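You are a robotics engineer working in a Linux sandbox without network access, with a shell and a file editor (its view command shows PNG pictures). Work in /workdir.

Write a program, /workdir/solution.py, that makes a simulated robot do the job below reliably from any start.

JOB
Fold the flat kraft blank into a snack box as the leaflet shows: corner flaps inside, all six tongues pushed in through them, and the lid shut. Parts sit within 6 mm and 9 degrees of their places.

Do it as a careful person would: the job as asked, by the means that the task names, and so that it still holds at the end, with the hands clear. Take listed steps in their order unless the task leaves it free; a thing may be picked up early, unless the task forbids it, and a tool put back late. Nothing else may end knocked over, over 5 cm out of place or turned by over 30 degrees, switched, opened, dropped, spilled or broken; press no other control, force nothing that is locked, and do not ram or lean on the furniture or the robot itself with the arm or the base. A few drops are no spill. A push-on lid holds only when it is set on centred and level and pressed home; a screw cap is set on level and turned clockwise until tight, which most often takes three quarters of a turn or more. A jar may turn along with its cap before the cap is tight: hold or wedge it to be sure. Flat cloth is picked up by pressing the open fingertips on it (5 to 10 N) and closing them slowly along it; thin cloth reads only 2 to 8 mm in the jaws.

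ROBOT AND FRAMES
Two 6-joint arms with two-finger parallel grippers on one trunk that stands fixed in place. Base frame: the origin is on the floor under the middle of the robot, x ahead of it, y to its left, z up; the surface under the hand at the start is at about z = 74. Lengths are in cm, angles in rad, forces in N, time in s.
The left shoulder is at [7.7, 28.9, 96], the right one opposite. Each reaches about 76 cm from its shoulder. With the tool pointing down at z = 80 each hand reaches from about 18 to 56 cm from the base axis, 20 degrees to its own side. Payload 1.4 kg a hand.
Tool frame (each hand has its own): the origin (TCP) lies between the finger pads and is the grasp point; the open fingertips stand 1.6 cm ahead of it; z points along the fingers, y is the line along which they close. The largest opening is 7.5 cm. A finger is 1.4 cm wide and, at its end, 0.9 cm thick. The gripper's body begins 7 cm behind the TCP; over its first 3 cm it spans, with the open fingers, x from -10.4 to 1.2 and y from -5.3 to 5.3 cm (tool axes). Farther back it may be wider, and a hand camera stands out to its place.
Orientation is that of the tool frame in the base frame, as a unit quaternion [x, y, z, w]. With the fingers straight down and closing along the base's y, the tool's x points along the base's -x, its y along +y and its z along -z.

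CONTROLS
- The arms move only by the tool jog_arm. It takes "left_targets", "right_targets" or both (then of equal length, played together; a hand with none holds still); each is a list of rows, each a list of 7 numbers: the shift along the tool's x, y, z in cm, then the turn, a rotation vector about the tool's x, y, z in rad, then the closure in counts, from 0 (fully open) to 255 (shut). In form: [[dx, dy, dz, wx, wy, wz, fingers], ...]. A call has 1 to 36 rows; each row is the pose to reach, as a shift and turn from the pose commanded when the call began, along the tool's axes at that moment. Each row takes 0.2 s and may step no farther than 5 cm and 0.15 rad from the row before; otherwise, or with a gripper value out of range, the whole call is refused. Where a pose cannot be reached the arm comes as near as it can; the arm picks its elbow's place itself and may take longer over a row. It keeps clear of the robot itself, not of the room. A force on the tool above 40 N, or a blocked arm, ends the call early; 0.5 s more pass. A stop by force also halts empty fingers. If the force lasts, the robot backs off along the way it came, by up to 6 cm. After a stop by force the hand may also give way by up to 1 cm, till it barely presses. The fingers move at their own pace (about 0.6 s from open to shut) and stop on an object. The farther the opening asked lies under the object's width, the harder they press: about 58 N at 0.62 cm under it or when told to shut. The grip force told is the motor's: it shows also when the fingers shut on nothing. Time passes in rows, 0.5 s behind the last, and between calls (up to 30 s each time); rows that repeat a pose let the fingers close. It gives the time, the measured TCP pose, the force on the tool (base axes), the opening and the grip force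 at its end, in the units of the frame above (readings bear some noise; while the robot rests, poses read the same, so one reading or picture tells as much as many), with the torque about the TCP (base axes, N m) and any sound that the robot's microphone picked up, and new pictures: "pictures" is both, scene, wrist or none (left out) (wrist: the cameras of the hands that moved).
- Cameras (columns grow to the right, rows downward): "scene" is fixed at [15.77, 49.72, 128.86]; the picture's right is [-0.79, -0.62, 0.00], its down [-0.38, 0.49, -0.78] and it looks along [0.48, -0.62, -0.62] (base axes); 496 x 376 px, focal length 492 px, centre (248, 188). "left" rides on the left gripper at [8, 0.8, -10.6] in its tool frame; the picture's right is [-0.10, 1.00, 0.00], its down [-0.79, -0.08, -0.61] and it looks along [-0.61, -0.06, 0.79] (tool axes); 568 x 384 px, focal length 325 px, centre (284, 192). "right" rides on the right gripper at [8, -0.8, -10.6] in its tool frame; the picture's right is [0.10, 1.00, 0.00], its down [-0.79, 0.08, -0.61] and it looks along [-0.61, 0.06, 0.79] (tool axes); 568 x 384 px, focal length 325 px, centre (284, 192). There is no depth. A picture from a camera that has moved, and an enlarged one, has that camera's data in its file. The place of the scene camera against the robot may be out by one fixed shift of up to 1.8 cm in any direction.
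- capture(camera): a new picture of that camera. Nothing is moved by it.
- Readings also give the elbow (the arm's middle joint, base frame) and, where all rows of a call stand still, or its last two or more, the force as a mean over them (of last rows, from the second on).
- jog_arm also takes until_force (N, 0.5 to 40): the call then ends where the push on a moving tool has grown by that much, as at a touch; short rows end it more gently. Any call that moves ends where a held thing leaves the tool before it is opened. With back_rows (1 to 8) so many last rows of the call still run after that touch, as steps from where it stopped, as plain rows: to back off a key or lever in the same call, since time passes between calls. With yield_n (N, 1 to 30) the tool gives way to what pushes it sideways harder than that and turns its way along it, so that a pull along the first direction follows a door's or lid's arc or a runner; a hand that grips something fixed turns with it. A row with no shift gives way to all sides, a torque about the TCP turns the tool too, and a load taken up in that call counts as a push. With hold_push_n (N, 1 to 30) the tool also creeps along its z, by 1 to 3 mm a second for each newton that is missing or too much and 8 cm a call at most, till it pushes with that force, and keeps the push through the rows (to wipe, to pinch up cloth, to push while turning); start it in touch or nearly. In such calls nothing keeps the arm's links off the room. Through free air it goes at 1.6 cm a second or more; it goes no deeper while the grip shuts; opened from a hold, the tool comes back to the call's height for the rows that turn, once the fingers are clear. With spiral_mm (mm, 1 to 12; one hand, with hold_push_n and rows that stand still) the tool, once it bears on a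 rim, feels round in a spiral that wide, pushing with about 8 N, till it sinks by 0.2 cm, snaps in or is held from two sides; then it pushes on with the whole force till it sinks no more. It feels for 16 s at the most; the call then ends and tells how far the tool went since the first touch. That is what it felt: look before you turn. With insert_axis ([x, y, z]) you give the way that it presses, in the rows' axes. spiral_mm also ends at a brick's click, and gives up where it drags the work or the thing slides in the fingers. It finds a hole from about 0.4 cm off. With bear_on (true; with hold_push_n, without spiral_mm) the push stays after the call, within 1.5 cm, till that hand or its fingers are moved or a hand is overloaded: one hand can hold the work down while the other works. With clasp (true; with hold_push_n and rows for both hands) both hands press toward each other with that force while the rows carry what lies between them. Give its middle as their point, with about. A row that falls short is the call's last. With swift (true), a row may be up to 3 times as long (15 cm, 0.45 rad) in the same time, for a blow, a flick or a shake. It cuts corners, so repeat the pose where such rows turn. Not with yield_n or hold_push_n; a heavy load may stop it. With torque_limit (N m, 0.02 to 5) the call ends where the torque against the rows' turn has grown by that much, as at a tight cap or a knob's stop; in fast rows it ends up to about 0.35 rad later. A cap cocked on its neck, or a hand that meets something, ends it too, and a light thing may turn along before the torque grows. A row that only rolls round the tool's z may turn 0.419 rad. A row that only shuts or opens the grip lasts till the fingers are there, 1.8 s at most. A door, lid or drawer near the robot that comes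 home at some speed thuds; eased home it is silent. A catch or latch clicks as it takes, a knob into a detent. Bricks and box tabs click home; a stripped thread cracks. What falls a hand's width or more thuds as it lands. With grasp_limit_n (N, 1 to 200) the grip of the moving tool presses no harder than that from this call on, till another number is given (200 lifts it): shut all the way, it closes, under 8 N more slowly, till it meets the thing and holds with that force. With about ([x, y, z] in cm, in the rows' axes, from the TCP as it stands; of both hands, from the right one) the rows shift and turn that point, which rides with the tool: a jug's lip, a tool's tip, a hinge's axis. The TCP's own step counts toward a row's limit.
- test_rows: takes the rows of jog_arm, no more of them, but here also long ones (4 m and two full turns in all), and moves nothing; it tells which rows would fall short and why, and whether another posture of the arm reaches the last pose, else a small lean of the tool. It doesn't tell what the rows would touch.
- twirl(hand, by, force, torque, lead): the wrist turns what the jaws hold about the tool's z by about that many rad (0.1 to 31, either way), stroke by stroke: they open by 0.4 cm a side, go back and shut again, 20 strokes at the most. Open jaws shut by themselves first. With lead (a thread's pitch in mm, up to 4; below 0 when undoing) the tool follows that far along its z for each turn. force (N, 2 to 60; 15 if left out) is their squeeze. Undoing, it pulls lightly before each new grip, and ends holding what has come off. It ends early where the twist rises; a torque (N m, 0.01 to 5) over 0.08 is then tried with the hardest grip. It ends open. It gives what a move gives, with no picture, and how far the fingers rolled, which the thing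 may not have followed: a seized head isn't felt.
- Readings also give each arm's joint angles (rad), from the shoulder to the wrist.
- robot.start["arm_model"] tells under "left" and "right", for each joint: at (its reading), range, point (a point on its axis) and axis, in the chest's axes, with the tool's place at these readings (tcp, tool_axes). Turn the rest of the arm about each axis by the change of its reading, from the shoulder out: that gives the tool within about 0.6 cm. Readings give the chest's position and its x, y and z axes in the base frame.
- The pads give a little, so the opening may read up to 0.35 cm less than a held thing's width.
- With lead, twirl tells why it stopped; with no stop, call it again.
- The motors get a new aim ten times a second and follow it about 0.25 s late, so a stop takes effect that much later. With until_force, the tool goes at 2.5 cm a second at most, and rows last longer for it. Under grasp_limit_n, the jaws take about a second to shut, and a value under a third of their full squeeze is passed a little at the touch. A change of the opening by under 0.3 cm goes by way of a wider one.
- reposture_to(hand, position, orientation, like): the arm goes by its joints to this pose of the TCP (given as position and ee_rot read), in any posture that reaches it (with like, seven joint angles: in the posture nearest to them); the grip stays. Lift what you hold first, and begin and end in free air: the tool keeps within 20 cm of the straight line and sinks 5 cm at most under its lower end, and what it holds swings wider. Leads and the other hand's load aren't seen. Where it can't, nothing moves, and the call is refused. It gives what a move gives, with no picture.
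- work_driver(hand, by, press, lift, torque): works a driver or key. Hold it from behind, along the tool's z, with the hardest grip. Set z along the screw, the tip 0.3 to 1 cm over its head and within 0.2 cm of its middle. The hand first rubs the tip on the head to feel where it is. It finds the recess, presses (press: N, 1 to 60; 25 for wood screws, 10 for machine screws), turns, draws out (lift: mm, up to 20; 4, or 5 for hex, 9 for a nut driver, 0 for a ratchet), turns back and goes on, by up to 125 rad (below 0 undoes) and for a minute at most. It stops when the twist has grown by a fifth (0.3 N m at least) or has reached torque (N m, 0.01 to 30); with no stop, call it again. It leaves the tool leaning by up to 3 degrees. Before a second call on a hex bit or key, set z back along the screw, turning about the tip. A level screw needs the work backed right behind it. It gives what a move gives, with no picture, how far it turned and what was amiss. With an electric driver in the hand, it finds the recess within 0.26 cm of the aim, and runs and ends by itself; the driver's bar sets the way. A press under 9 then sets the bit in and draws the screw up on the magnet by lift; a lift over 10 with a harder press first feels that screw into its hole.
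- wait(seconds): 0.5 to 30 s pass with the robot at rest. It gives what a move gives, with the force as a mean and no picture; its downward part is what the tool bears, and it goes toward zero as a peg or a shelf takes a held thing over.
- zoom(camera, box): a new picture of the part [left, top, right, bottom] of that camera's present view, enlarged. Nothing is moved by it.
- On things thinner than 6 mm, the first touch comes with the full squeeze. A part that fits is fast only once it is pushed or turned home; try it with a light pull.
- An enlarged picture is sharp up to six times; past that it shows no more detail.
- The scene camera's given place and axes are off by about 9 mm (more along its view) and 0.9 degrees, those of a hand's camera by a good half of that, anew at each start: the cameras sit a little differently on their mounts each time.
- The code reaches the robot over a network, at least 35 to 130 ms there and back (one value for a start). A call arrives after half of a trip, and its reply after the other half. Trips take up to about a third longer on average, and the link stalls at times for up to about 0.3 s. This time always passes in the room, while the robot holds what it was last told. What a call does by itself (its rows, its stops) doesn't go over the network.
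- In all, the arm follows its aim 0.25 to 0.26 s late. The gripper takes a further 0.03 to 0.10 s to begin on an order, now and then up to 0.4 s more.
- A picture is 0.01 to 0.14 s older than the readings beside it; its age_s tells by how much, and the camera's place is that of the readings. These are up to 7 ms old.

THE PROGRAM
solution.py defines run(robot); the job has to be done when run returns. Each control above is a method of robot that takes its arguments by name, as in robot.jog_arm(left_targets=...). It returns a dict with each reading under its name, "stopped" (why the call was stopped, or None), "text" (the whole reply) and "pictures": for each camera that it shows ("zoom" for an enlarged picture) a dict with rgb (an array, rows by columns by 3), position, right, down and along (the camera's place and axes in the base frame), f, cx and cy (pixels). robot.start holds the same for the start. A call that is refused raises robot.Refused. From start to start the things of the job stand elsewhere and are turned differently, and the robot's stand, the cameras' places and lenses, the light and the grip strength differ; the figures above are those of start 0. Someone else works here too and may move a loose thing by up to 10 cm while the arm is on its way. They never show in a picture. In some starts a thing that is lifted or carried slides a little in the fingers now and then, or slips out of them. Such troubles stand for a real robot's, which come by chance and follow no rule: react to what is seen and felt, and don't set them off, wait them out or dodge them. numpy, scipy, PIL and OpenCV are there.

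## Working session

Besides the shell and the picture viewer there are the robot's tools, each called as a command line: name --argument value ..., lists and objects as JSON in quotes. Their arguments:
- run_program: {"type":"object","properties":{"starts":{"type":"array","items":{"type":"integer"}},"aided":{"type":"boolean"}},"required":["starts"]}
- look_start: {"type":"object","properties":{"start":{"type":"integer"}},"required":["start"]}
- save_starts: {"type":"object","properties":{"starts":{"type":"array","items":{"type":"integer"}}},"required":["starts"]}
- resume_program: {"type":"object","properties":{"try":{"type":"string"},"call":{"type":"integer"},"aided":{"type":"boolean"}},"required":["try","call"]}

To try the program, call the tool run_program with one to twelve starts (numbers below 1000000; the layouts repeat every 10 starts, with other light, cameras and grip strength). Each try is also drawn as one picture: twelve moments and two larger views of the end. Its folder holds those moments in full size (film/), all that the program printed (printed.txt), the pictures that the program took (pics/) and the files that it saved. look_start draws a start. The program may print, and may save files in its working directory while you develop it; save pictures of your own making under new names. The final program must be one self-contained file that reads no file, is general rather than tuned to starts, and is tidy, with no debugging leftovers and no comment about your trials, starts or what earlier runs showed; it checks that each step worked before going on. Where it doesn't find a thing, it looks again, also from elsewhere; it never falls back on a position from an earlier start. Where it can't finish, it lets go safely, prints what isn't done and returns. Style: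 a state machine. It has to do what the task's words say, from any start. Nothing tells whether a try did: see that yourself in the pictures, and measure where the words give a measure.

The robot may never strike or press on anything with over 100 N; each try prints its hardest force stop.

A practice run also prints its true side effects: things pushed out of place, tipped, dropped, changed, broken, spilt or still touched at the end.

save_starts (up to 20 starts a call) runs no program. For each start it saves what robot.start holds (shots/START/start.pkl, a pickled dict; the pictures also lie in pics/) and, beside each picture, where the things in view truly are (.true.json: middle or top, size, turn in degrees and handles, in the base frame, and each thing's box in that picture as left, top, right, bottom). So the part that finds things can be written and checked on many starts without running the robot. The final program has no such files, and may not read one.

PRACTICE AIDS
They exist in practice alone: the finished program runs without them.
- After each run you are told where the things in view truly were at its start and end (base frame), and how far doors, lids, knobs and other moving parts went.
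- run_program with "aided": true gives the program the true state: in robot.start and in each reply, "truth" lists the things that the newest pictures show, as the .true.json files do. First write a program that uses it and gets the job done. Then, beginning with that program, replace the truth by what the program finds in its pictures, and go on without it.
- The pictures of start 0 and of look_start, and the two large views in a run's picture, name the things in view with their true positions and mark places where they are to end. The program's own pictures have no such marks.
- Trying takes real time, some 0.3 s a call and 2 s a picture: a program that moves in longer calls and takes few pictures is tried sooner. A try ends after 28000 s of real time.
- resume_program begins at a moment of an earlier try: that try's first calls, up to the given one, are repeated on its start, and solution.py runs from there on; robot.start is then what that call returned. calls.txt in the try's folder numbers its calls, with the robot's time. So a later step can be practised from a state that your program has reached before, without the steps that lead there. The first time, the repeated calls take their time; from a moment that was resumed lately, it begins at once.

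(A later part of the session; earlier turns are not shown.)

run_program --starts '[60,61,62,63,64,65,66,67,68,69]' --aided true

```text
start 60: the program ran to its end; ended at 1638 s after 897 calls; force stops 0; side effects: none; picture: runs/079_start60/film.png
truly, at the start (base frame, cm): kraft snack box middle [52.2, -5.6, 74.0], turned 25.0 degrees; kraft snack box left lid corner flap middle [33.3, 13.4, 74.3], turned to -0.0 degrees (shut 90.0, open 0.0); kraft snack box left lid tongue middle [34.6, 10.1, 74.4], turned to -0.0 degrees (shut 36.0, open 0.0); kraft snack box left lid skirt middle [36.5, 6.8, 74.3], turned to 12.0 degrees (shut 90.0, open 0.0); kraft snack box lid lip middle [41.5, 17.3, 74.4], turned to 12.0 degrees (shut 90.0, open 0.0); kraft snack box lid middle [44.6, 10.6, 74.0], turned to -0.0 degrees (shut 90.0, open 0.0); kraft snack box left back corner flap middle [40.9, -1.5, 74.0], turned to 0.0 degrees (shut 90.0, open 0.0); kraft snack box left back tongue middle [40.1, -7.0, 75.0], turned to -0.0 degrees (shut 65.0, open 0.0); kraft snack box left front tongue middle [43.4, -14.1, 75.0], turned to -0.0 degrees (shut 65.0, open 0.0); kraft snack box back wall middle [48.4, 2.4, 74.0], turned to -0.0 degrees (shut 90.0, open 0.0); kraft snack box left wall middle [43.3, -9.8, 74.7], turned to 12.0 degrees (shut 90.0, open 0.0); kraft snack box right lid corner flap middle [49.7, 21.1, 74.3], turned to -0.0 degrees (shut 90.0, open 0.0); kraft snack box right lid tongue middle [51.4, 17.9, 74.4], turned to -0.0 degrees (shut 36.0, open 0.0); kraft snack box right lid skirt middle [52.7, 14.4, 74.3], turned to 12.0 degrees (shut 90.0, open 0.0); kraft snack box left front corner flap middle [47.1, -17.5, 74.7], turned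 to -0.0 degrees (shut 90.0, open 0.0); large gold collar middle [43.5, -30.0, 75.7], turned -90.0 degrees
truly, at the end (base frame, cm): kraft snack box right lid tongue middle [40.1, 10.6, 78.6], turned to 32.7 degrees (shut 36.0, open 0.0); large gold collar middle [43.5, -30.0, 75.7], turned -90.0 degrees; kraft snack box lid lip middle [47.2, 13.2, 78.9], turned to 83.4 degrees (shut 90.0, open 0.0); kraft snack box right lid skirt middle [39.9, 6.8, 79.0], turned to 90.3 degrees (shut 90.0, open 0.0); kraft snack box front wall middle [47.2, 12.9, 77.2], turned to 88.6 degrees (shut 90.0, open 0.0); kraft snack box right wall middle [40.6, 6.8, 77.1], turned to 90.2 degrees (shut 90.0, open 0.0); kraft snack box lid middle [47.5, 7.2, 80.4], turned to 91.3 degrees (shut 90.0, open 0.0); kraft snack box right back corner flap middle [40.9, 2.7, 76.9], turned to 89.7 degrees (shut 90.0, open 0.0); kraft snack box left lid corner flap middle [54.6, 11.8, 78.8], turned to 92.3 degrees (shut 90.0, open 0.0); kraft snack box left lid tongue middle [54.5, 11.2, 78.6], turned to 34.2 degrees (shut 36.0, open 0.0); kraft tape roll middle [54.5, 34.5, 75.8], turned -90.0 degrees; kraft snack box left lid skirt middle [55.0, 7.5, 79.0], turned to 90.8 degrees (shut 90.0, open 0.0); kraft snack box back wall middle [47.7, 1.3, 77.3], turned to 89.0 degrees (shut 90.0, open 0.0); tower base middle [44.5, -49.5, 75.7], turned -90.0 degrees; small gold collar middle [61.0, -32.5, 75.5], turned -90.0 degrees; wide hub middle [66.5, 37.0, 79.9], turned -90.0 degrees
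truly, parts that move: kraft snack box left lid corner flap turns from 90 (shut) to 0 (open) degrees: -0 at the start, -0.1 to 160.6 on the way, 92.3 at the end; kraft snack box left lid tongue turns from 36 (shut) to 0 (open) degrees: -0 at the start, -0 to 78.7 on the way, 34.2 at the end; kraft snack box left lid skirt turns from 90 (shut) to 0 (open) degrees: 12 at the start, 12 to 149.1 on the way, 90.8 at the end; kraft snack box lid lip turns from 90 (shut) to 0 (open) degrees: 12 at the start, -0.2 to 91.6 on the way, 83.4 at the end; kraft snack box lid turns from 90 (shut) to 0 (open) degrees: -0 at the start, -4.7 to 91.3 on the way, 91.3 at the end; kraft snack box left back corner flap turns from 90 (shut) to 0 (open) degrees: 0 at the start, 0 to 152.3 on the way, 89.5 at the end; kraft snack box left back tongue turns from 65 (shut) to 0 (open) degrees: -0 at the start, -0 to 96.6 on the way, 67.1 at the end; kraft snack box left front tongue turns from 65 (shut) to 0 (open) degrees: -0 at the start, -0 to 88.1 on the way, 66.9 at the end

start 61: the program ran to its end; ended at 1614 s after 842 calls; force stops 0; side effects: none; picture: runs/079_start61/film.png
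truly, at the start (base frame, cm): kraft snack box middle [54.8, -3.7, 74.0], turned 19.0 degrees; kraft snack box left front tongue middle [45.2, -11.2, 75.0], turned to -0.0 degrees (shut 65.0, open 0.0); kraft snack box left lid tongue middle [39.0, 13.8, 74.4], turned to -0.0 degrees (shut 36.0, open 0.0); kraft snack box left lid skirt middle [40.5, 10.3, 74.3], turned to 12.0 degrees (shut 90.0, open 0.0); kraft snack box left front corner flap middle [48.5, -15.0, 74.7], turned to -0.0 degrees (shut 90.0, open 0.0); kraft snack box left lid corner flap middle [38.0, 17.2, 74.3], turned to -0.0 degrees (shut 90.0, open 0.0); kraft snack box left wall middle [45.5, -6.9, 74.7], turned to 12.0 degrees (shut 90.0, open 0.0); kraft snack box left back tongue middle [42.6, -3.8, 75.0], turned to -0.0 degrees (shut 65.0, open 0.0); large gold collar middle [53.5, -25.0, 75.7], turned -90.0 degrees; kraft snack box left back corner flap middle [44.1, 1.6, 74.0], turned to 0.0 degrees (shut 90.0, open 0.0); kraft snack box lid lip middle [46.6, 20.2, 74.4], turned to 12.0 degrees (shut 90.0, open 0.0); kraft snack box lid middle [49.0, 13.3, 74.0], turned to -0.0 degrees (shut 90.0, open 0.0); kraft snack box front wall middle [57.7, -12.0, 74.7], turned to 12.0 degrees (shut 90.0, open 0.0); kraft snack box back wall middle [51.9, 4.7, 74.0], turned to -0.0 degrees (shut 90.0, open 0.0); kraft snack box right lid skirt middle [57.4, 16.2, 74.3], turned to 12.0 degrees (shut 90.0, open 0.0); kraft snack box right lid tongue middle [56.5, 19.8, 74.4], turned to -0.0 degrees (shut 36.0, open 0.0)
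truly, at the end (base frame, cm): kraft snack box right lid tongue middle [42.8, 10.8, 78.6], turned to 33.3 degrees (shut 36.0, open 0.0); kraft snack box right lid skirt middle [42.7, 7.0, 79.0], turned to 90.7 degrees (shut 90.0, open 0.0); kraft snack box lid lip middle [49.9, 13.4, 78.9], turned to 83.4 degrees (shut 90.0, open 0.0); kraft snack box right wall middle [43.3, 7.0, 77.1], turned to 90.3 degrees (shut 90.0, open 0.0); kraft snack box front wall middle [49.9, 13.1, 77.2], turned to 88.7 degrees (shut 90.0, open 0.0); kraft snack box lid middle [50.2, 7.4, 80.4], turned to 91.4 degrees (shut 90.0, open 0.0); large gold collar middle [53.5, -25.0, 75.7], turned -90.0 degrees; kraft snack box right back corner flap middle [43.7, 3.0, 76.9], turned to 89.9 degrees (shut 90.0, open 0.0); kraft snack box left lid corner flap middle [57.3, 12.1, 78.8], turned to 91.8 degrees (shut 90.0, open 0.0); kraft snack box left lid tongue middle [57.2, 11.5, 78.6], turned to 34.0 degrees (shut 36.0, open 0.0); kraft snack box back wall middle [50.5, 1.6, 77.3], turned to 89.0 degrees (shut 90.0, open 0.0); kraft snack box left lid skirt middle [57.7, 7.8, 79.0], turned to 90.1 degrees (shut 90.0, open 0.0); tower base middle [54.5, -44.5, 75.7], turned -90.0 degrees; kraft tape roll middle [64.5, 39.5, 75.8], turned -90.0 degrees; small gold collar middle [71.0, -27.5, 75.5], turned -90.0 degrees
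truly, parts that move: kraft snack box left front tongue turns from 65 (shut) to 0 (open) degrees: -0 at the start, -0 to 93.6 on the way, 69.4 at the end; kraft snack box left lid tongue turns from 36 (shut) to 0 (open) degrees: -0 at the start, -0 to 79.7 on the way, 34 at the end; kraft snack box left lid skirt turns from 90 (shut) to 0 (open) degrees: 12 at the start, 12 to 148.2 on the way, 90.1 at the end; kraft snack box left front corner flap turns from 90 (shut) to 0 (open) degrees: -0 at the start, -0 to 151.8 on the way, 90 at the end; kraft snack box left lid corner flap turns from 90 (shut) to 0 (open) degrees: -0 at the start, -0.1 to 158.1 on the way, 91.8 at the end; kraft snack box left wall turns from 90 (shut) to 0 (open) degrees: 12 at the start, 12 to 137 on the way, 90.3 at the end; kraft snack box left back tongue turns from 65 (shut) to 0 (open) degrees: -0 at the start, -0 to 98.2 on the way, 66.7 at the end; kraft snack box left back corner flap turns from 90 (shut) to 0 (open) degrees: 0 at the start, 0 to 148 on the way, 89.9 at the end

start 62: the program ran to its end; ended at 1776 s after 947 calls; force stops 0; side effects: none; picture: runs/079_start62/film.png
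truly, at the start (base frame, cm): kraft snack box middle [55.7, -0.2, 74.0], turned 23.0 degrees; kraft snack box left front tongue middle [46.6, -8.3, 75.0], turned to -0.0 degrees (shut 65.0, open 0.0); kraft snack box left front corner flap middle [50.2, -11.9, 74.7], turned to -0.0 degrees (shut 90.0, open 0.0); kraft snack box left wall middle [46.7, -4.1, 74.7], turned to 11.9 degrees (shut 90.0, open 0.0); kraft snack box left back tongue middle [43.6, -1.1, 75.0], turned to -0.0 degrees (shut 65.0, open 0.0); large gold collar middle [53.5, -25.0, 75.7], turned -90.0 degrees; kraft snack box left lid tongue middle [38.7, 16.1, 74.4], turned to -0.0 degrees (shut 36.0, open 0.0); kraft snack box left lid skirt middle [40.5, 12.8, 74.3], turned to 12.0 degrees (shut 90.0, open 0.0); kraft snack box left lid corner flap middle [37.5, 19.5, 74.3], turned to -0.0 degrees (shut 90.0, open 0.0); kraft snack box left back corner flap middle [44.6, 4.3, 74.0], turned to 0.0 degrees (shut 90.0, open 0.0); kraft snack box front wall middle [59.2, -8.3, 74.7], turned to 11.8 degrees (shut 90.0, open 0.0); kraft snack box lid middle [48.7, 16.3, 74.0], turned to -0.0 degrees (shut 90.0, open 0.0); kraft snack box lid lip middle [45.8, 23.0, 74.4], turned to 12.0 degrees (shut 90.0, open 0.0); kraft snack box back wall middle [52.2, 8.0, 74.0], turned to -0.0 degrees (shut 90.0, open 0.0); kraft snack box right front corner flap middle [68.0, -4.4, 74.7], turned to -0.0 degrees (shut 90.0, open 0.0); tower base middle [54.5, -44.5, 75.7], turned -90.0 degrees
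truly, at the end (base frame, cm): kraft snack box right lid tongue middle [42.4, 11.3, 78.6], turned to 33.5 degrees (shut 36.0, open 0.0); kraft snack box right lid skirt middle [42.2, 7.5, 79.0], turned to 89.0 degrees (shut 90.0, open 0.0); kraft snack box lid lip middle [49.6, 13.7, 78.9], turned to 83.6 degrees (shut 90.0, open 0.0); kraft snack box right wall middle [42.9, 7.5, 77.1], turned to 90.2 degrees (shut 90.0, open 0.0); kraft snack box front wall middle [49.7, 13.4, 77.2], turned to 88.6 degrees (shut 90.0, open 0.0); kraft snack box lid middle [49.8, 7.7, 80.4], turned to 91.3 degrees (shut 90.0, open 0.0); large gold collar middle [53.5, -25.0, 75.7], turned -90.0 degrees; kraft snack box right back corner flap middle [43.1, 3.4, 76.9], turned to 89.7 degrees (shut 90.0, open 0.0); kraft snack box left lid corner flap middle [57.0, 12.2, 78.8], turned to 92.3 degrees (shut 90.0, open 0.0); kraft snack box left lid tongue middle [56.9, 11.6, 78.5], turned to 42.9 degrees (shut 36.0, open 0.0); kraft snack box back wall middle [49.9, 1.9, 77.3], turned to 89.0 degrees (shut 90.0, open 0.0); kraft snack box left lid skirt middle [57.4, 7.9, 79.0], turned to 88.9 degrees (shut 90.0, open 0.0); tower base middle [54.5, -44.5, 75.7], turned -90.0 degrees; kraft tape roll middle [64.5, 39.5, 75.8], turned -90.0 degrees; small gold collar middle [71.0, -27.5, 75.5], turned -90.0 degrees
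truly, parts that move: kraft snack box left front tongue turns from 65 (shut) to 0 (open) degrees: -0 at the start, -0 to 86.2 on the way, 70.2 at the end; kraft snack box left front corner flap turns from 90 (shut) to 0 (open) degrees: -0 at the start, -0.1 to 154 on the way, 89.8 at the end; kraft snack box left wall turns from 90 (shut) to 0 (open) degrees: 11.9 at the start, 11.9 to 139.1 on the way, 90.2 at the end; kraft snack box left back tongue turns from 65 (shut) to 0 (open) degrees: -0 at the start, -0 to 89.9 on the way, 65.8 at the end; kraft snack box left lid tongue turns from 36 (shut) to 0 (open) degrees: -0 at the start, -0 to 97.6 on the way, 42.9 at the end; kraft snack box left lid skirt turns from 90 (shut) to 0 (open) degrees: 12 at the start, 12 to 154 on the way, 88.9 at the end; kraft snack box left lid corner flap turns from 90 (shut) to 0 (open) degrees: -0 at the start, -0.1 to 159 on the way, 92.3 at the end; kraft snack box left back corner flap turns from 90 (shut) to 0 (open) degrees: 0 at the start, 0 to 153.9 on the way, 89.8 at the end

start 63: the program ran to its end; ended at 1858 s after 1013 calls; force stops 2, the hardest at 40 N; side effects: none; picture: runs/079_start63/film.png
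truly, at the start (base frame, cm): kraft snack box middle [48.0, 4.7, 74.0], turned 7.0 degrees; kraft snack box left front corner flap middle [39.6, -5.0, 74.7], turned to -0.0 degrees (shut 90.0, open 0.0); kraft snack box left front tongue middle [37.1, -0.6, 75.0], turned to -0.0 degrees (shut 65.0, open 0.0); kraft snack box left wall middle [38.3, 3.5, 74.7], turned to 12.0 degrees (shut 90.0, open 0.0); kraft snack box left back tongue middle [36.1, 7.1, 75.0], turned to -0.0 degrees (shut 65.0, open 0.0); large gold collar middle [43.5, -20.0, 75.7], turned -90.0 degrees; kraft snack box left back corner flap middle [38.6, 12.1, 74.0], turned to 0.0 degrees (shut 90.0, open 0.0); kraft snack box left lid skirt middle [36.9, 21.4, 74.3], turned to 12.0 degrees (shut 90.0, open 0.0); kraft snack box left lid tongue middle [36.1, 25.1, 74.4], turned to -0.0 degrees (shut 36.0, open 0.0); kraft snack box front wall middle [49.2, -4.0, 74.7], turned to 12.0 degrees (shut 90.0, open 0.0); kraft snack box left lid corner flap middle [35.8, 28.6, 74.3], turned to -0.0 degrees (shut 90.0, open 0.0); kraft snack box back wall middle [46.9, 13.6, 74.0], turned to -0.0 degrees (shut 90.0, open 0.0); kraft snack box lid middle [45.8, 22.6, 74.0], turned to -0.0 degrees (shut 90.0, open 0.0); kraft snack box lid lip middle [44.8, 29.8, 74.4], turned to 12.0 degrees (shut 90.0, open 0.0); kraft snack box right front corner flap middle [58.7, -2.6, 74.7], turned to -0.0 degrees (shut 90.0, open 0.0); kraft snack box right back corner flap middle [55.3, 14.2, 74.0], turned to 0.0 degrees (shut 90.0, open 0.0)
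truly, at the end (base frame, cm): kraft snack box right lid tongue middle [39.6, 10.9, 78.6], turned to 35.6 degrees (shut 36.0, open 0.0); large gold collar middle [43.5, -20.0, 75.7], turned -90.0 degrees; kraft snack box lid lip middle [46.7, 13.4, 78.9], turned to 83.3 degrees (shut 90.0, open 0.0); kraft snack box right lid skirt middle [39.3, 7.1, 79.0], turned to 90.3 degrees (shut 90.0, open 0.0); kraft snack box front wall middle [46.7, 13.1, 77.2], turned to 88.7 degrees (shut 90.0, open 0.0); kraft snack box right wall middle [40.0, 7.1, 77.1], turned to 90.2 degrees (shut 90.0, open 0.0); kraft snack box lid middle [46.9, 7.3, 80.4], turned to 91.3 degrees (shut 90.0, open 0.0); tower base middle [44.5, -39.5, 75.7], turned -90.0 degrees; kraft snack box right back corner flap middle [40.2, 3.0, 76.9], turned to 89.7 degrees (shut 90.0, open 0.0); kraft snack box left lid corner flap middle [54.1, 11.9, 78.8], turned to 92.6 degrees (shut 90.0, open 0.0); kraft snack box left lid tongue middle [54.0, 11.2, 78.6], turned to 37.0 degrees (shut 36.0, open 0.0); kraft snack box left lid skirt middle [54.4, 7.5, 79.0], turned to 90.8 degrees (shut 90.0, open 0.0); kraft snack box back wall middle [47.0, 1.5, 77.3], turned to 89.0 degrees (shut 90.0, open 0.0); small gold collar middle [61.0, -22.5, 75.5], turned -90.0 degrees; kraft tape roll middle [54.5, 44.5, 75.8], turned -90.0 degrees; thumb nut middle [62.0, -36.5, 75.8], turned 90.0 degrees
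truly, parts that move: kraft snack box left front corner flap turns from 90 (shut) to 0 (open) degrees: -0 at the start, -0 to 155.7 on the way, 90.1 at the end; kraft snack box left front tongue turns from 65 (shut) to 0 (open) degrees: -0 at the start, -0 to 83.5 on the way, 68.1 at the end; kraft snack box left wall turns from 90 (shut) to 0 (open) degrees: 12 at the start, 12 to 138.5 on the way, 90.4 at the end; kraft snack box left back tongue turns from 65 (shut) to 0 (open) degrees: -0 at the start, -0 to 101.7 on the way, 66 at the end; kraft snack box left back corner flap turns from 90 (shut) to 0 (open) degrees: 0 at the start, 0 to 150.2 on the way, 90 at the end; kraft snack box left lid skirt turns from 90 (shut) to 0 (open) degrees: 12 at the start, 12 to 153.5 on the way, 90.8 at the end; kraft snack box left lid tongue turns from 36 (shut) to 0 (open) degrees: -0 at the start, -0 to 87.3 on the way, 37 at the end; kraft snack box front wall turns from 90 (shut) to 0 (open) degrees: 12 at the start, 0.6 to 91.1 on the way, 88.7 at the end

start 64: the program ran to its end; ended at 1664 s after 865 calls; force stops 0; side effects: none; picture: runs/079_start64/film.png
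truly, at the start (base frame, cm): kraft snack box middle [54.1, -5.1, 74.0], turned 41.0 degrees; kraft snack box left lid corner flap middle [30.7, 8.1, 74.3], turned to -0.0 degrees (shut 90.0, open 0.0); kraft snack box lid lip middle [37.6, 14.0, 74.4], turned to 12.0 degrees (shut 90.0, open 0.0); kraft snack box left lid tongue middle [32.9, 5.3, 74.4], turned to -0.0 degrees (shut 36.0, open 0.0); kraft snack box left lid skirt middle [35.6, 2.6, 74.3], turned to 12.0 degrees (shut 90.0, open 0.0); kraft snack box left back tongue middle [42.8, -9.7, 75.0], turned to -0.0 degrees (shut 65.0, open 0.0); kraft snack box lid middle [42.4, 8.5, 74.0], turned to -0.0 degrees (shut 90.0, open 0.0); kraft snack box right lid corner flap middle [44.5, 19.9, 74.3], turned to -0.0 degrees (shut 90.0, open 0.0); kraft snack box left wall middle [46.6, -11.6, 74.7], turned to 11.9 degrees (shut 90.0, open 0.0); kraft snack box left back corner flap middle [42.1, -4.2, 74.0], turned to 0.0 degrees (shut 90.0, open 0.0); kraft snack box left front tongue middle [47.9, -15.6, 75.0], turned to -0.0 degrees (shut 65.0, open 0.0); kraft snack box right lid tongue middle [47.0, 17.3, 74.4], turned to -0.0 degrees (shut 36.0, open 0.0); kraft snack box right lid skirt middle [49.2, 14.3, 74.3], turned to 12.0 degrees (shut 90.0, open 0.0); kraft snack box back wall middle [48.3, 1.6, 74.0], turned to -0.0 degrees (shut 90.0, open 0.0); kraft snack box left front corner flap middle [52.4, -17.9, 74.7], turned to -0.0 degrees (shut 90.0, open 0.0); kraft snack box right back corner flap middle [55.0, 6.8, 74.0], turned to 0.0 degrees (shut 90.0, open 0.0)
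truly, at the end (base frame, cm): kraft snack box right lid tongue middle [43.1, 10.9, 78.6], turned to 36.2 degrees (shut 36.0, open 0.0); kraft snack box right lid skirt middle [43.0, 7.2, 79.0], turned to 90.5 degrees (shut 90.0, open 0.0); kraft snack box lid lip middle [50.1, 13.7, 78.9], turned to 83.5 degrees (shut 90.0, open 0.0); kraft snack box right wall middle [43.6, 7.2, 77.1], turned to 90.1 degrees (shut 90.0, open 0.0); kraft snack box front wall middle [50.2, 13.4, 77.2], turned to 88.7 degrees (shut 90.0, open 0.0); kraft snack box lid middle [50.5, 7.7, 80.4], turned to 91.3 degrees (shut 90.0, open 0.0); large gold collar middle [53.5, -30.0, 75.7], turned -90.0 degrees; kraft snack box right back corner flap middle [44.0, 3.1, 76.9], turned to 89.5 degrees (shut 90.0, open 0.0); kraft snack box left lid corner flap middle [57.6, 12.4, 78.8], turned to 92.2 degrees (shut 90.0, open 0.0); kraft snack box left lid tongue middle [57.4, 11.8, 78.6], turned to 35.6 degrees (shut 36.0, open 0.0); kraft snack box back wall middle [50.8, 1.8, 77.3], turned to 89.0 degrees (shut 90.0, open 0.0); kraft snack box left lid skirt middle [58.0, 8.0, 79.0], turned to 90.8 degrees (shut 90.0, open 0.0); kraft tape roll middle [64.5, 34.5, 75.8], turned -90.0 degrees; tower base middle [54.5, -49.5, 75.7], turned -90.0 degrees; small gold collar middle [71.0, -32.5, 75.5], turned -90.0 degrees
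truly, parts that move: kraft snack box left lid corner flap turns from 90 (shut) to 0 (open) degrees: -0 at the start, -0.1 to 156.8 on the way, 92.2 at the end; kraft snack box lid lip turns from 90 (shut) to 0 (open) degrees: 12 at the start, 0 to 91.5 on the way, 83.5 at the end; kraft snack box left lid tongue turns from 36 (shut) to 0 (open) degrees: -0 at the start, -0 to 86.3 on the way, 35.6 at the end; kraft snack box left lid skirt turns from 90 (shut) to 0 (open) degrees: 12 at the start, 12 to 148.3 on the way, 90.8 at the end; kraft snack box left back tongue turns from 65 (shut) to 0 (open) degrees: -0 at the start, -0 to 105.5 on the way, 69.7 at the end; kraft snack box lid turns from 90 (shut) to 0 (open) degrees: -0 at the start, -10.4 to 91.3 on the way, 91.3 at the end; kraft snack box right lid corner flap turns from 90 (shut) to 0 (open) degrees: -0 at the start, -0 to 156.8 on the way, 92.1 at the end; kraft snack box left wall turns from 90 (shut) to 0 (open) degrees: 11.9 at the start, 11.9 to 136.3 on the way, 90.3 at the end

start 65: the program ran to its end; ended at 1429 s after 800 calls; force stops 0; side effects: none; picture: runs/079_start65/film.png
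truly, at the start (base frame, cm): kraft snack box middle [50.4, -12.8, 74.0], turned 2.0 degrees; kraft snack box left front tongue middle [39.0, -17.1, 75.0], turned to -0.0 degrees (shut 65.0, open 0.0); kraft snack box left front corner flap middle [41.1, -21.7, 74.7], turned to -0.0 degrees (shut 90.0, open 0.0); kraft snack box left lid tongue middle [40.3, 8.6, 74.4], turned to -0.0 degrees (shut 36.0, open 0.0); kraft snack box left lid corner flap middle [40.3, 12.1, 74.3], turned to -0.0 degrees (shut 90.0, open 0.0); kraft snack box left lid skirt middle [40.8, 4.8, 74.3], turned to 12.0 degrees (shut 90.0, open 0.0); kraft snack box left wall middle [40.5, -13.1, 74.7], turned to 12.0 degrees (shut 90.0, open 0.0); kraft snack box left back tongue middle [38.7, -9.3, 75.0], turned to -0.0 degrees (shut 65.0, open 0.0); kraft snack box left back corner flap middle [41.6, -4.6, 74.0], turned to 0.0 degrees (shut 90.0, open 0.0); kraft snack box front wall middle [50.7, -21.5, 74.7], turned to 12.0 degrees (shut 90.0, open 0.0); kraft snack box lid lip middle [49.4, 12.5, 74.4], turned to 12.0 degrees (shut 90.0, open 0.0); kraft snack box lid middle [49.7, 5.2, 74.0], turned to -0.0 degrees (shut 90.0, open 0.0); large gold collar middle [48.5, -35.0, 75.7], turned -90.0 degrees; kraft snack box back wall middle [50.0, -3.9, 74.0], turned to -0.0 degrees (shut 90.0, open 0.0); kraft snack box right lid tongue middle [58.8, 9.3, 74.4], turned to -0.0 degrees (shut 36.0, open 0.0); kraft snack box right lid skirt middle [58.6, 5.5, 74.3], turned to 12.0 degrees (shut 90.0, open 0.0)
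truly, at the end (base frame, cm): kraft snack box right lid tongue middle [38.7, 12.2, 78.6], turned to 33.3 degrees (shut 36.0, open 0.0); kraft snack box lid lip middle [45.8, 14.9, 78.9], turned to 83.4 degrees (shut 90.0, open 0.0); kraft snack box right lid skirt middle [38.6, 8.4, 79.0], turned to 90.1 degrees (shut 90.0, open 0.0); kraft snack box front wall middle [45.8, 14.6, 77.2], turned to 88.6 degrees (shut 90.0, open 0.0); kraft snack box right wall middle [39.2, 8.4, 77.1], turned to 90.1 degrees (shut 90.0, open 0.0); kraft snack box lid middle [46.1, 8.9, 80.4], turned to 91.3 degrees (shut 90.0, open 0.0); large gold collar middle [48.5, -35.0, 75.7], turned -90.0 degrees; kraft snack box right back corner flap middle [39.5, 4.4, 76.9], turned to 89.4 degrees (shut 90.0, open 0.0); kraft snack box left lid corner flap middle [53.2, 13.6, 78.8], turned to 92.2 degrees (shut 90.0, open 0.0); kraft snack box left lid tongue middle [53.1, 13.0, 78.6], turned to 33.1 degrees (shut 36.0, open 0.0); kraft snack box left lid skirt middle [53.6, 9.2, 79.0], turned to 90.8 degrees (shut 90.0, open 0.0); kraft snack box back wall middle [46.4, 3.0, 77.3], turned to 89.0 degrees (shut 90.0, open 0.0); kraft tape roll middle [59.5, 29.5, 75.8], turned -90.0 degrees; tower base middle [49.5, -54.5, 75.7], turned -90.0 degrees; small gold collar middle [66.0, -37.5, 75.5], turned -90.0 degrees; tape dispenser middle [62.4, 46.0, 78.5], turned -90.0 degrees
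truly, parts that move: kraft snack box left front tongue turns from 65 (shut) to 0 (open) degrees: -0 at the start, -0 to 82.1 on the way, 65.8 at the end; kraft snack box left front corner flap turns from 90 (shut) to 0 (open) degrees: -0 at the start, -0.1 to 150 on the way, 89.7 at the end; kraft snack box left lid tongue turns from 36 (shut) to 0 (open) degrees: -0 at the start, -0 to 75.4 on the way, 33.1 at the end; kraft snack box left lid corner flap turns from 90 (shut) to 0 (open) degrees: -0 at the start, -0.1 to 157.5 on the way, 92.2 at the end; kraft snack box left lid skirt turns from 90 (shut) to 0 (open) degrees: 12 at the start, 12 to 149.2 on the way, 90.8 at the end; kraft snack box left wall turns from 90 (shut) to 0 (open) degrees: 12 at the start, 12 to 137.3 on the way, 90.1 at the end; kraft snack box left back tongue turns from 65 (shut) to 0 (open) degrees: -0 at the start, -0 to 96.2 on the way, 71.1 at the end; kraft snack box left back corner flap turns from 90 (shut) to 0 (open) degrees: 0 at the start, 0 to 143.2 on the way, 89.5 at the end

start 66: the program ran to its end; ended at 1600 s after 857 calls; force stops 0; side effects: none; picture: runs/079_start66/film.png
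truly, at the start (base frame, cm): kraft snack box middle [52.7, -11.2, 74.0], turned 24.0 degrees; kraft snack box left lid corner flap middle [34.0, 8.1, 74.3], turned to -0.0 degrees (shut 90.0, open 0.0); kraft snack box left lid tongue middle [35.4, 4.8, 74.4], turned to -0.0 degrees (shut 36.0, open 0.0); kraft snack box left front tongue middle [43.7, -19.5, 75.0], turned to -0.0 degrees (shut 65.0, open 0.0); kraft snack box left lid skirt middle [37.2, 1.5, 74.3], turned to 12.0 degrees (shut 90.0, open 0.0); kraft snack box left front corner flap middle [47.4, -23.0, 74.7], turned to -0.0 degrees (shut 90.0, open 0.0); kraft snack box left wall middle [43.7, -15.2, 74.7], turned to 12.0 degrees (shut 90.0, open 0.0); kraft snack box left back tongue middle [40.5, -12.4, 75.0], turned to -0.0 degrees (shut 65.0, open 0.0); large gold collar middle [48.5, -35.0, 75.7], turned -90.0 degrees; kraft snack box lid lip middle [42.3, 11.9, 74.4], turned to 12.0 degrees (shut 90.0, open 0.0); kraft snack box lid middle [45.3, 5.2, 74.0], turned to -0.0 degrees (shut 90.0, open 0.0); kraft snack box left back corner flap middle [41.5, -6.9, 74.0], turned to 0.0 degrees (shut 90.0, open 0.0); kraft snack box front wall middle [56.3, -19.2, 74.7], turned to 12.0 degrees (shut 90.0, open 0.0); kraft snack box back wall middle [49.0, -3.1, 74.0], turned to -0.0 degrees (shut 90.0, open 0.0); kraft snack box right lid corner flap middle [50.6, 15.6, 74.3], turned to -0.0 degrees (shut 90.0, open 0.0); kraft snack box right lid tongue middle [52.2, 12.4, 74.4], turned to -0.0 degrees (shut 36.0, open 0.0)
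truly, at the end (base frame, cm): kraft snack box right lid tongue middle [40.0, 11.5, 78.5], turned to 37.7 degrees (shut 36.0, open 0.0); kraft snack box lid lip middle [47.1, 14.0, 78.9], turned to 83.5 degrees (shut 90.0, open 0.0); kraft snack box right lid skirt middle [39.7, 7.7, 79.0], turned to 90.4 degrees (shut 90.0, open 0.0); kraft snack box front wall middle [47.1, 13.6, 77.2], turned to 88.7 degrees (shut 90.0, open 0.0); kraft snack box right wall middle [40.3, 7.7, 77.1], turned to 90.3 degrees (shut 90.0, open 0.0); kraft snack box lid middle [47.2, 7.9, 80.4], turned to 91.3 degrees (shut 90.0, open 0.0); large gold collar middle [48.5, -35.0, 75.7], turned -90.0 degrees; kraft snack box right back corner flap middle [40.6, 3.6, 76.9], turned to 89.9 degrees (shut 90.0, open 0.0); kraft snack box left lid corner flap middle [54.5, 12.5, 78.8], turned to 91.5 degrees (shut 90.0, open 0.0); kraft snack box left lid tongue middle [54.4, 11.8, 78.6], turned to 35.2 degrees (shut 36.0, open 0.0); kraft snack box left lid skirt middle [54.8, 8.1, 79.0], turned to 89.9 degrees (shut 90.0, open 0.0); kraft snack box back wall middle [47.4, 2.1, 77.3], turned to 89.0 degrees (shut 90.0, open 0.0); kraft tape roll middle [59.5, 29.5, 75.8], turned -90.0 degrees; tower base middle [49.5, -54.5, 75.7], turned -90.0 degrees; tape dispenser middle [62.4, 46.0, 78.5], turned -90.0 degrees; small gold collar middle [66.0, -37.5, 75.5], turned -90.0 degrees
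truly, parts that move: kraft snack box left lid corner flap turns from 90 (shut) to 0 (open) degrees: -0 at the start, -0.1 to 155.4 on the way, 91.5 at the end; kraft snack box left lid tongue turns from 36 (shut) to 0 (open) degrees: -0 at the start, -0.1 to 84.6 on the way, 35.2 at the end; kraft snack box left front tongue turns from 65 (shut) to 0 (open) degrees: -0 at the start, -0 to 84.5 on the way, 66.9 at the end; kraft snack box left lid skirt turns from 90 (shut) to 0 (open) degrees: 12 at the start, 12 to 151.7 on the way, 89.9 at the end; kraft snack box left front corner flap turns from 90 (shut) to 0 (open) degrees: -0 at the start, -0 to 153.6 on the way, 89.8 at the end; kraft snack box left wall turns from 90 (shut) to 0 (open) degrees: 12 at the start, 12 to 136.8 on the way, 90.2 at the end; kraft snack box left back tongue turns from 65 (shut) to 0 (open) degrees: -0 at the start, -0 to 87.3 on the way, 64.2 at the end; kraft snack box lid lip turns from 90 (shut) to 0 (open) degrees: 12 at the start, 0 to 91.6 on the way, 83.5 at the end

start 67: the program ran to its end; ended at 1565 s after 826 calls; force stops 0; side effects: none; picture: runs/079_start67/film.png
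truly, at the start (base frame, cm): kraft snack box middle [44.6, -4.2, 74.0], turned -1.0 degrees; kraft snack box left lid skirt middle [36.1, 13.9, 74.3], turned to 12.0 degrees (shut 90.0, open 0.0); kraft snack box left lid tongue middle [35.9, 17.7, 74.4], turned to -0.0 degrees (shut 36.0, open 0.0); kraft snack box left front corner flap middle [34.7, -12.6, 74.7], turned to -0.0 degrees (shut 90.0, open 0.0); kraft snack box left back corner flap middle [36.3, 4.5, 74.0], turned to 0.0 degrees (shut 90.0, open 0.0); kraft snack box left front tongue middle [32.9, -7.8, 75.0], turned to -0.0 degrees (shut 65.0, open 0.0); kraft snack box left lid corner flap middle [36.1, 21.2, 74.3], turned to -0.0 degrees (shut 90.0, open 0.0); kraft snack box left back tongue middle [33.1, 0.0, 75.0], turned to -0.0 degrees (shut 65.0, open 0.0); kraft snack box lid middle [45.0, 13.7, 74.0], turned to -0.0 degrees (shut 90.0, open 0.0); kraft snack box left wall middle [34.7, -4.0, 74.7], turned to 11.9 degrees (shut 90.0, open 0.0); kraft snack box back wall middle [44.8, 4.7, 74.0], turned to -0.0 degrees (shut 90.0, open 0.0); kraft snack box lid lip middle [45.2, 21.0, 74.4], turned to 12.0 degrees (shut 90.0, open 0.0); kraft snack box front wall middle [44.3, -13.0, 74.7], turned to 11.8 degrees (shut 90.0, open 0.0); large gold collar middle [43.5, -30.0, 75.7], turned -90.0 degrees; kraft snack box right lid skirt middle [54.0, 13.5, 74.3], turned to 12.0 degrees (shut 90.0, open 0.0); kraft snack box right back corner flap middle [53.2, 4.0, 74.0], turned to 0.0 degrees (shut 90.0, open 0.0)
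truly, at the end (base frame, cm): kraft snack box middle [47.9, 7.4, 74.0], turned -179.0 degrees; kraft snack box right lid tongue middle [40.7, 11.1, 78.5], turned to 37.4 degrees (shut 36.0, open 0.0); large gold collar middle [43.5, -30.0, 75.7], turned -90.0 degrees; kraft snack box lid lip middle [47.9, 13.5, 78.9], turned to 83.4 degrees (shut 90.0, open 0.0); kraft snack box right lid skirt middle [40.4, 7.3, 79.0], turned to 90.1 degrees (shut 90.0, open 0.0); kraft snack box front wall middle [47.9, 13.1, 77.2], turned to 88.6 degrees (shut 90.0, open 0.0); kraft snack box right wall middle [41.1, 7.3, 77.1], turned to 90.3 degrees (shut 90.0, open 0.0); kraft snack box lid middle [47.9, 7.4, 80.4], turned to 91.3 degrees (shut 90.0, open 0.0); kraft snack box right back corner flap middle [41.2, 3.2, 76.9], turned to 89.9 degrees (shut 90.0, open 0.0); kraft snack box left lid corner flap middle [55.2, 11.9, 78.8], turned to 92.2 degrees (shut 90.0, open 0.0); kraft snack box left lid tongue middle [55.1, 11.2, 78.6], turned to 33.2 degrees (shut 36.0, open 0.0); kraft tape roll middle [54.5, 34.5, 75.8], turned -90.0 degrees; kraft snack box left lid skirt middle [55.5, 7.5, 79.0], turned to 90.8 degrees (shut 90.0, open 0.0); kraft snack box back wall middle [48.0, 1.6, 77.3], turned to 89.0 degrees (shut 90.0, open 0.0); tower base middle [44.5, -49.5, 75.7], turned -90.0 degrees; small gold collar middle [61.0, -32.5, 75.5], turned -90.0 degrees
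truly, parts that move: kraft snack box left lid skirt turns from 90 (shut) to 0 (open) degrees: 12 at the start, 12 to 154.7 on the way, 90.8 at the end; kraft snack box left lid tongue turns from 36 (shut) to 0 (open) degrees: -0 at the start, -0 to 75.5 on the way, 33.2 at the end; kraft snack box left front corner flap turns from 90 (shut) to 0 (open) degrees: -0 at the start, -0.2 to 150.8 on the way, 89.8 at the end; kraft snack box left back corner flap turns from 90 (shut) to 0 (open) degrees: 0 at the start, 0 to 149.6 on the way, 89.7 at the end; kraft snack box left front tongue turns from 65 (shut) to 0 (open) degrees: -0 at the start, -0 to 93.1 on the way, 67.5 at the end; kraft snack box left lid corner flap turns from 90 (shut) to 0 (open) degrees: -0 at the start, -0.1 to 161.2 on the way, 92.2 at the end; kraft snack box left back tongue turns from 65 (shut) to 0 (open) degrees: -0 at the start, -0 to 91.3 on the way, 64.8 at the end; kraft snack box lid turns from 90 (shut) to 0 (open) degrees: -0 at the start, -2.3 to 91.3 on the way, 91.3 at the end

start 68: the program ran to its end; ended at 1564 s after 855 calls; force stops 0; side effects: none; picture: runs/079_start68/film.png
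truly, at the start (base frame, cm): kraft snack box middle [51.2, -1.0, 74.0], turned 6.0 degrees; kraft snack box left front corner flap middle [42.4, -10.5, 74.7], turned to -0.0 degrees (shut 90.0, open 0.0); kraft snack box left front tongue middle [40.1, -6.0, 75.0], turned to -0.0 degrees (shut 65.0, open 0.0); large gold collar middle [48.5, -25.0, 75.7], turned -90.0 degrees; kraft snack box left wall middle [41.4, -2.0, 74.7], turned to 12.0 degrees (shut 90.0, open 0.0); kraft snack box front wall middle [52.0, -9.7, 74.7], turned to 12.0 degrees (shut 90.0, open 0.0); kraft snack box left back tongue middle [39.3, 1.8, 75.0], turned to -0.0 degrees (shut 65.0, open 0.0); kraft snack box left lid skirt middle [40.5, 16.0, 74.3], turned to 12.0 degrees (shut 90.0, open 0.0); kraft snack box left back corner flap middle [42.0, 6.6, 74.0], turned to 0.0 degrees (shut 90.0, open 0.0); kraft snack box left lid tongue middle [39.9, 19.7, 74.4], turned to -0.0 degrees (shut 36.0, open 0.0); kraft snack box left lid corner flap middle [39.7, 23.3, 74.3], turned to -0.0 degrees (shut 90.0, open 0.0); kraft snack box right front corner flap middle [61.6, -8.6, 74.7], turned to -0.0 degrees (shut 90.0, open 0.0); kraft snack box back wall middle [50.3, 7.9, 74.0], turned to -0.0 degrees (shut 90.0, open 0.0); kraft snack box right front tongue middle [63.1, -3.8, 75.0], turned to -0.0 degrees (shut 65.0, open 0.0); kraft snack box right wall middle [61.0, -0.1, 74.7], turned to 12.0 degrees (shut 90.0, open 0.0); kraft snack box lid middle [49.5, 16.9, 74.0], turned to -0.0 degrees (shut 90.0, open 0.0)
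truly, at the end (base frame, cm): kraft snack box right lid tongue middle [40.1, 10.8, 78.6], turned to 33.2 degrees (shut 36.0, open 0.0); kraft snack box lid lip middle [47.2, 13.6, 78.9], turned to 83.4 degrees (shut 90.0, open 0.0); kraft snack box right lid skirt middle [40.0, 7.1, 79.0], turned to 90.5 degrees (shut 90.0, open 0.0); large gold collar middle [48.5, -25.0, 75.7], turned -90.0 degrees; kraft snack box front wall middle [47.2, 13.2, 77.2], turned to 88.7 degrees (shut 90.0, open 0.0); kraft snack box right wall middle [40.7, 7.1, 77.1], turned to 90.2 degrees (shut 90.0, open 0.0); kraft snack box lid middle [47.5, 7.5, 80.4], turned to 91.3 degrees (shut 90.0, open 0.0); kraft snack box right back corner flap middle [41.0, 3.0, 76.9], turned to 89.8 degrees (shut 90.0, open 0.0); kraft snack box left lid corner flap middle [54.7, 12.3, 78.8], turned to 90.5 degrees (shut 90.0, open 0.0); kraft snack box left lid tongue middle [54.6, 11.7, 78.5], turned to 40.2 degrees (shut 36.0, open 0.0); kraft snack box left lid skirt middle [55.2, 8.0, 79.0], turned to 85.5 degrees (shut 90.0, open 0.0); kraft snack box back wall middle [47.9, 1.7, 77.3], turned to 89.0 degrees (shut 90.0, open 0.0); tower base middle [49.5, -44.5, 75.7], turned -90.0 degrees; kraft tape roll middle [59.5, 39.5, 75.8], turned -90.0 degrees; small gold collar middle [66.0, -27.5, 75.5], turned -90.0 degrees; thumb nut middle [67.0, -41.5, 75.8], turned 90.0 degrees
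truly, parts that move: kraft snack box left front corner flap turns from 90 (shut) to 0 (open) degrees: -0 at the start, -0 to 151.7 on the way, 89.7 at the end; kraft snack box left front tongue turns from 65 (shut) to 0 (open) degrees: -0 at the start, -0 to 90.6 on the way, 66.4 at the end; kraft snack box left wall turns from 90 (shut) to 0 (open) degrees: 12 at the start, 12 to 137.6 on the way, 90.1 at the end; kraft snack box front wall turns from 90 (shut) to 0 (open) degrees: 12 at the start, 1.2 to 91.1 on the way, 88.7 at the end; kraft snack box left back tongue turns from 65 (shut) to 0 (open) degrees: -0 at the start, -0 to 104.7 on the way, 70.3 at the end; kraft snack box left lid skirt turns from 90 (shut) to 0 (open) degrees: 12 at the start, 12 to 149.3 on the way, 85.5 at the end; kraft snack box left back corner flap turns from 90 (shut) to 0 (open) degrees: 0 at the start, 0 to 144.9 on the way, 89.4 at the end; kraft snack box left lid tongue turns from 36 (shut) to 0 (open) degrees: -0 at the start, -0 to 97.2 on the way, 40.2 at the end

start 69: the program ran to its end; ended at 1509 s after 817 calls; force stops 0; side effects: none; picture: runs/079_start69/film.png
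truly, at the start (base frame, cm): kraft snack box middle [45.8, -3.4, 74.0], turned -21.0 degrees; kraft snack box left back tongue middle [36.4, 4.5, 75.0], turned to -0.0 degrees (shut 65.0, open 0.0); kraft snack box left back corner flap middle [41.0, 7.6, 74.0], turned to 0.0 degrees (shut 90.0, open 0.0); kraft snack box left wall middle [36.6, 0.2, 74.7], turned to 12.0 degrees (shut 90.0, open 0.0); kraft snack box left front tongue middle [33.6, -2.8, 75.0], turned to -0.0 degrees (shut 65.0, open 0.0); kraft snack box left lid skirt middle [43.9, 16.6, 74.3], turned to 12.0 degrees (shut 90.0, open 0.0); kraft snack box left lid tongue middle [45.0, 20.2, 74.4], turned to -0.0 degrees (shut 36.0, open 0.0); kraft snack box left front corner flap middle [33.7, -7.9, 74.7], turned to -0.0 degrees (shut 90.0, open 0.0); kraft snack box left lid corner flap middle [46.5, 23.5, 74.3], turned to -0.0 degrees (shut 90.0, open 0.0); kraft snack box back wall middle [49.0, 4.9, 74.0], turned to -0.0 degrees (shut 90.0, open 0.0); kraft snack box lid middle [52.3, 13.4, 74.0], turned to -0.0 degrees (shut 90.0, open 0.0); kraft snack box front wall middle [42.6, -11.5, 74.7], turned to 12.0 degrees (shut 90.0, open 0.0); large gold collar middle [43.5, -25.0, 75.7], turned -90.0 degrees; kraft snack box lid lip middle [54.9, 20.2, 74.4], turned to 12.0 degrees (shut 90.0, open 0.0); kraft snack box right back corner flap middle [56.7, 1.5, 74.0], turned to 0.0 degrees (shut 90.0, open 0.0); kraft snack box right front corner flap middle [51.6, -14.9, 74.7], turned to -0.0 degrees (shut 90.0, open 0.0)
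truly, at the end (base frame, cm): large gold collar middle [43.5, -25.0, 75.7], turned -90.0 degrees; kraft snack box right lid tongue middle [39.5, 12.4, 78.6], turned to 32.4 degrees (shut 36.0, open 0.0); kraft snack box lid lip middle [46.6, 15.2, 78.9], turned to 83.4 degrees (shut 90.0, open 0.0); kraft snack box right lid skirt middle [39.5, 8.7, 79.0], turned to 89.9 degrees (shut 90.0, open 0.0); kraft snack box front wall middle [46.6, 14.9, 77.2], turned to 88.6 degrees (shut 90.0, open 0.0); kraft snack box right wall middle [40.1, 8.7, 77.1], turned to 90.3 degrees (shut 90.0, open 0.0); kraft snack box lid middle [47.0, 9.2, 80.4], turned to 91.3 degrees (shut 90.0, open 0.0); kraft snack box right back corner flap middle [40.5, 4.6, 76.9], turned to 90.0 degrees (shut 90.0, open 0.0); kraft snack box left lid corner flap middle [54.0, 14.0, 78.8], turned to 92.4 degrees (shut 90.0, open 0.0); kraft snack box left lid tongue middle [53.9, 13.4, 78.6], turned to 35.3 degrees (shut 36.0, open 0.0); tower base middle [44.5, -44.5, 75.7], turned -90.0 degrees; kraft snack box left lid skirt middle [54.5, 9.7, 79.0], turned to 90.8 degrees (shut 90.0, open 0.0); kraft snack box back wall middle [47.4, 3.4, 77.3], turned to 89.0 degrees (shut 90.0, open 0.0); kraft tape roll middle [54.5, 39.5, 75.8], turned -90.0 degrees; small gold collar middle [61.0, -27.5, 75.5], turned -90.0 degrees; thumb nut middle [62.0, -41.5, 75.8], turned 90.0 degrees
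truly, parts that move: kraft snack box left back tongue turns from 65 (shut) to 0 (open) degrees: -0 at the start, -0 to 78 on the way, 62.7 at the end; kraft snack box left back corner flap turns from 90 (shut) to 0 (open) degrees: 0 at the start, 0 to 153.3 on the way, 89.6 at the end; kraft snack box left wall turns from 90 (shut) to 0 (open) degrees: 12 at the start, 12 to 138.8 on the way, 90.1 at the end; kraft snack box left front tongue turns from 65 (shut) to 0 (open) degrees: -0 at the start, -0 to 94.2 on the way, 67.6 at the end; kraft snack box left lid skirt turns from 90 (shut) to 0 (open) degrees: 12 at the start, 12 to 149.3 on the way, 90.8 at the end; kraft snack box left lid tongue turns from 36 (shut) to 0 (open) degrees: -0 at the start, -0 to 88.2 on the way, 35.3 at the end; kraft snack box left front corner flap turns from 90 (shut) to 0 (open) degrees: -0 at the start, -0.1 to 149.9 on the way, 89.7 at the end; kraft snack box left lid corner flap turns from 90 (shut) to 0 (open) degrees: -0 at the start, -0.1 to 161 on the way, 92.4 at the end
```

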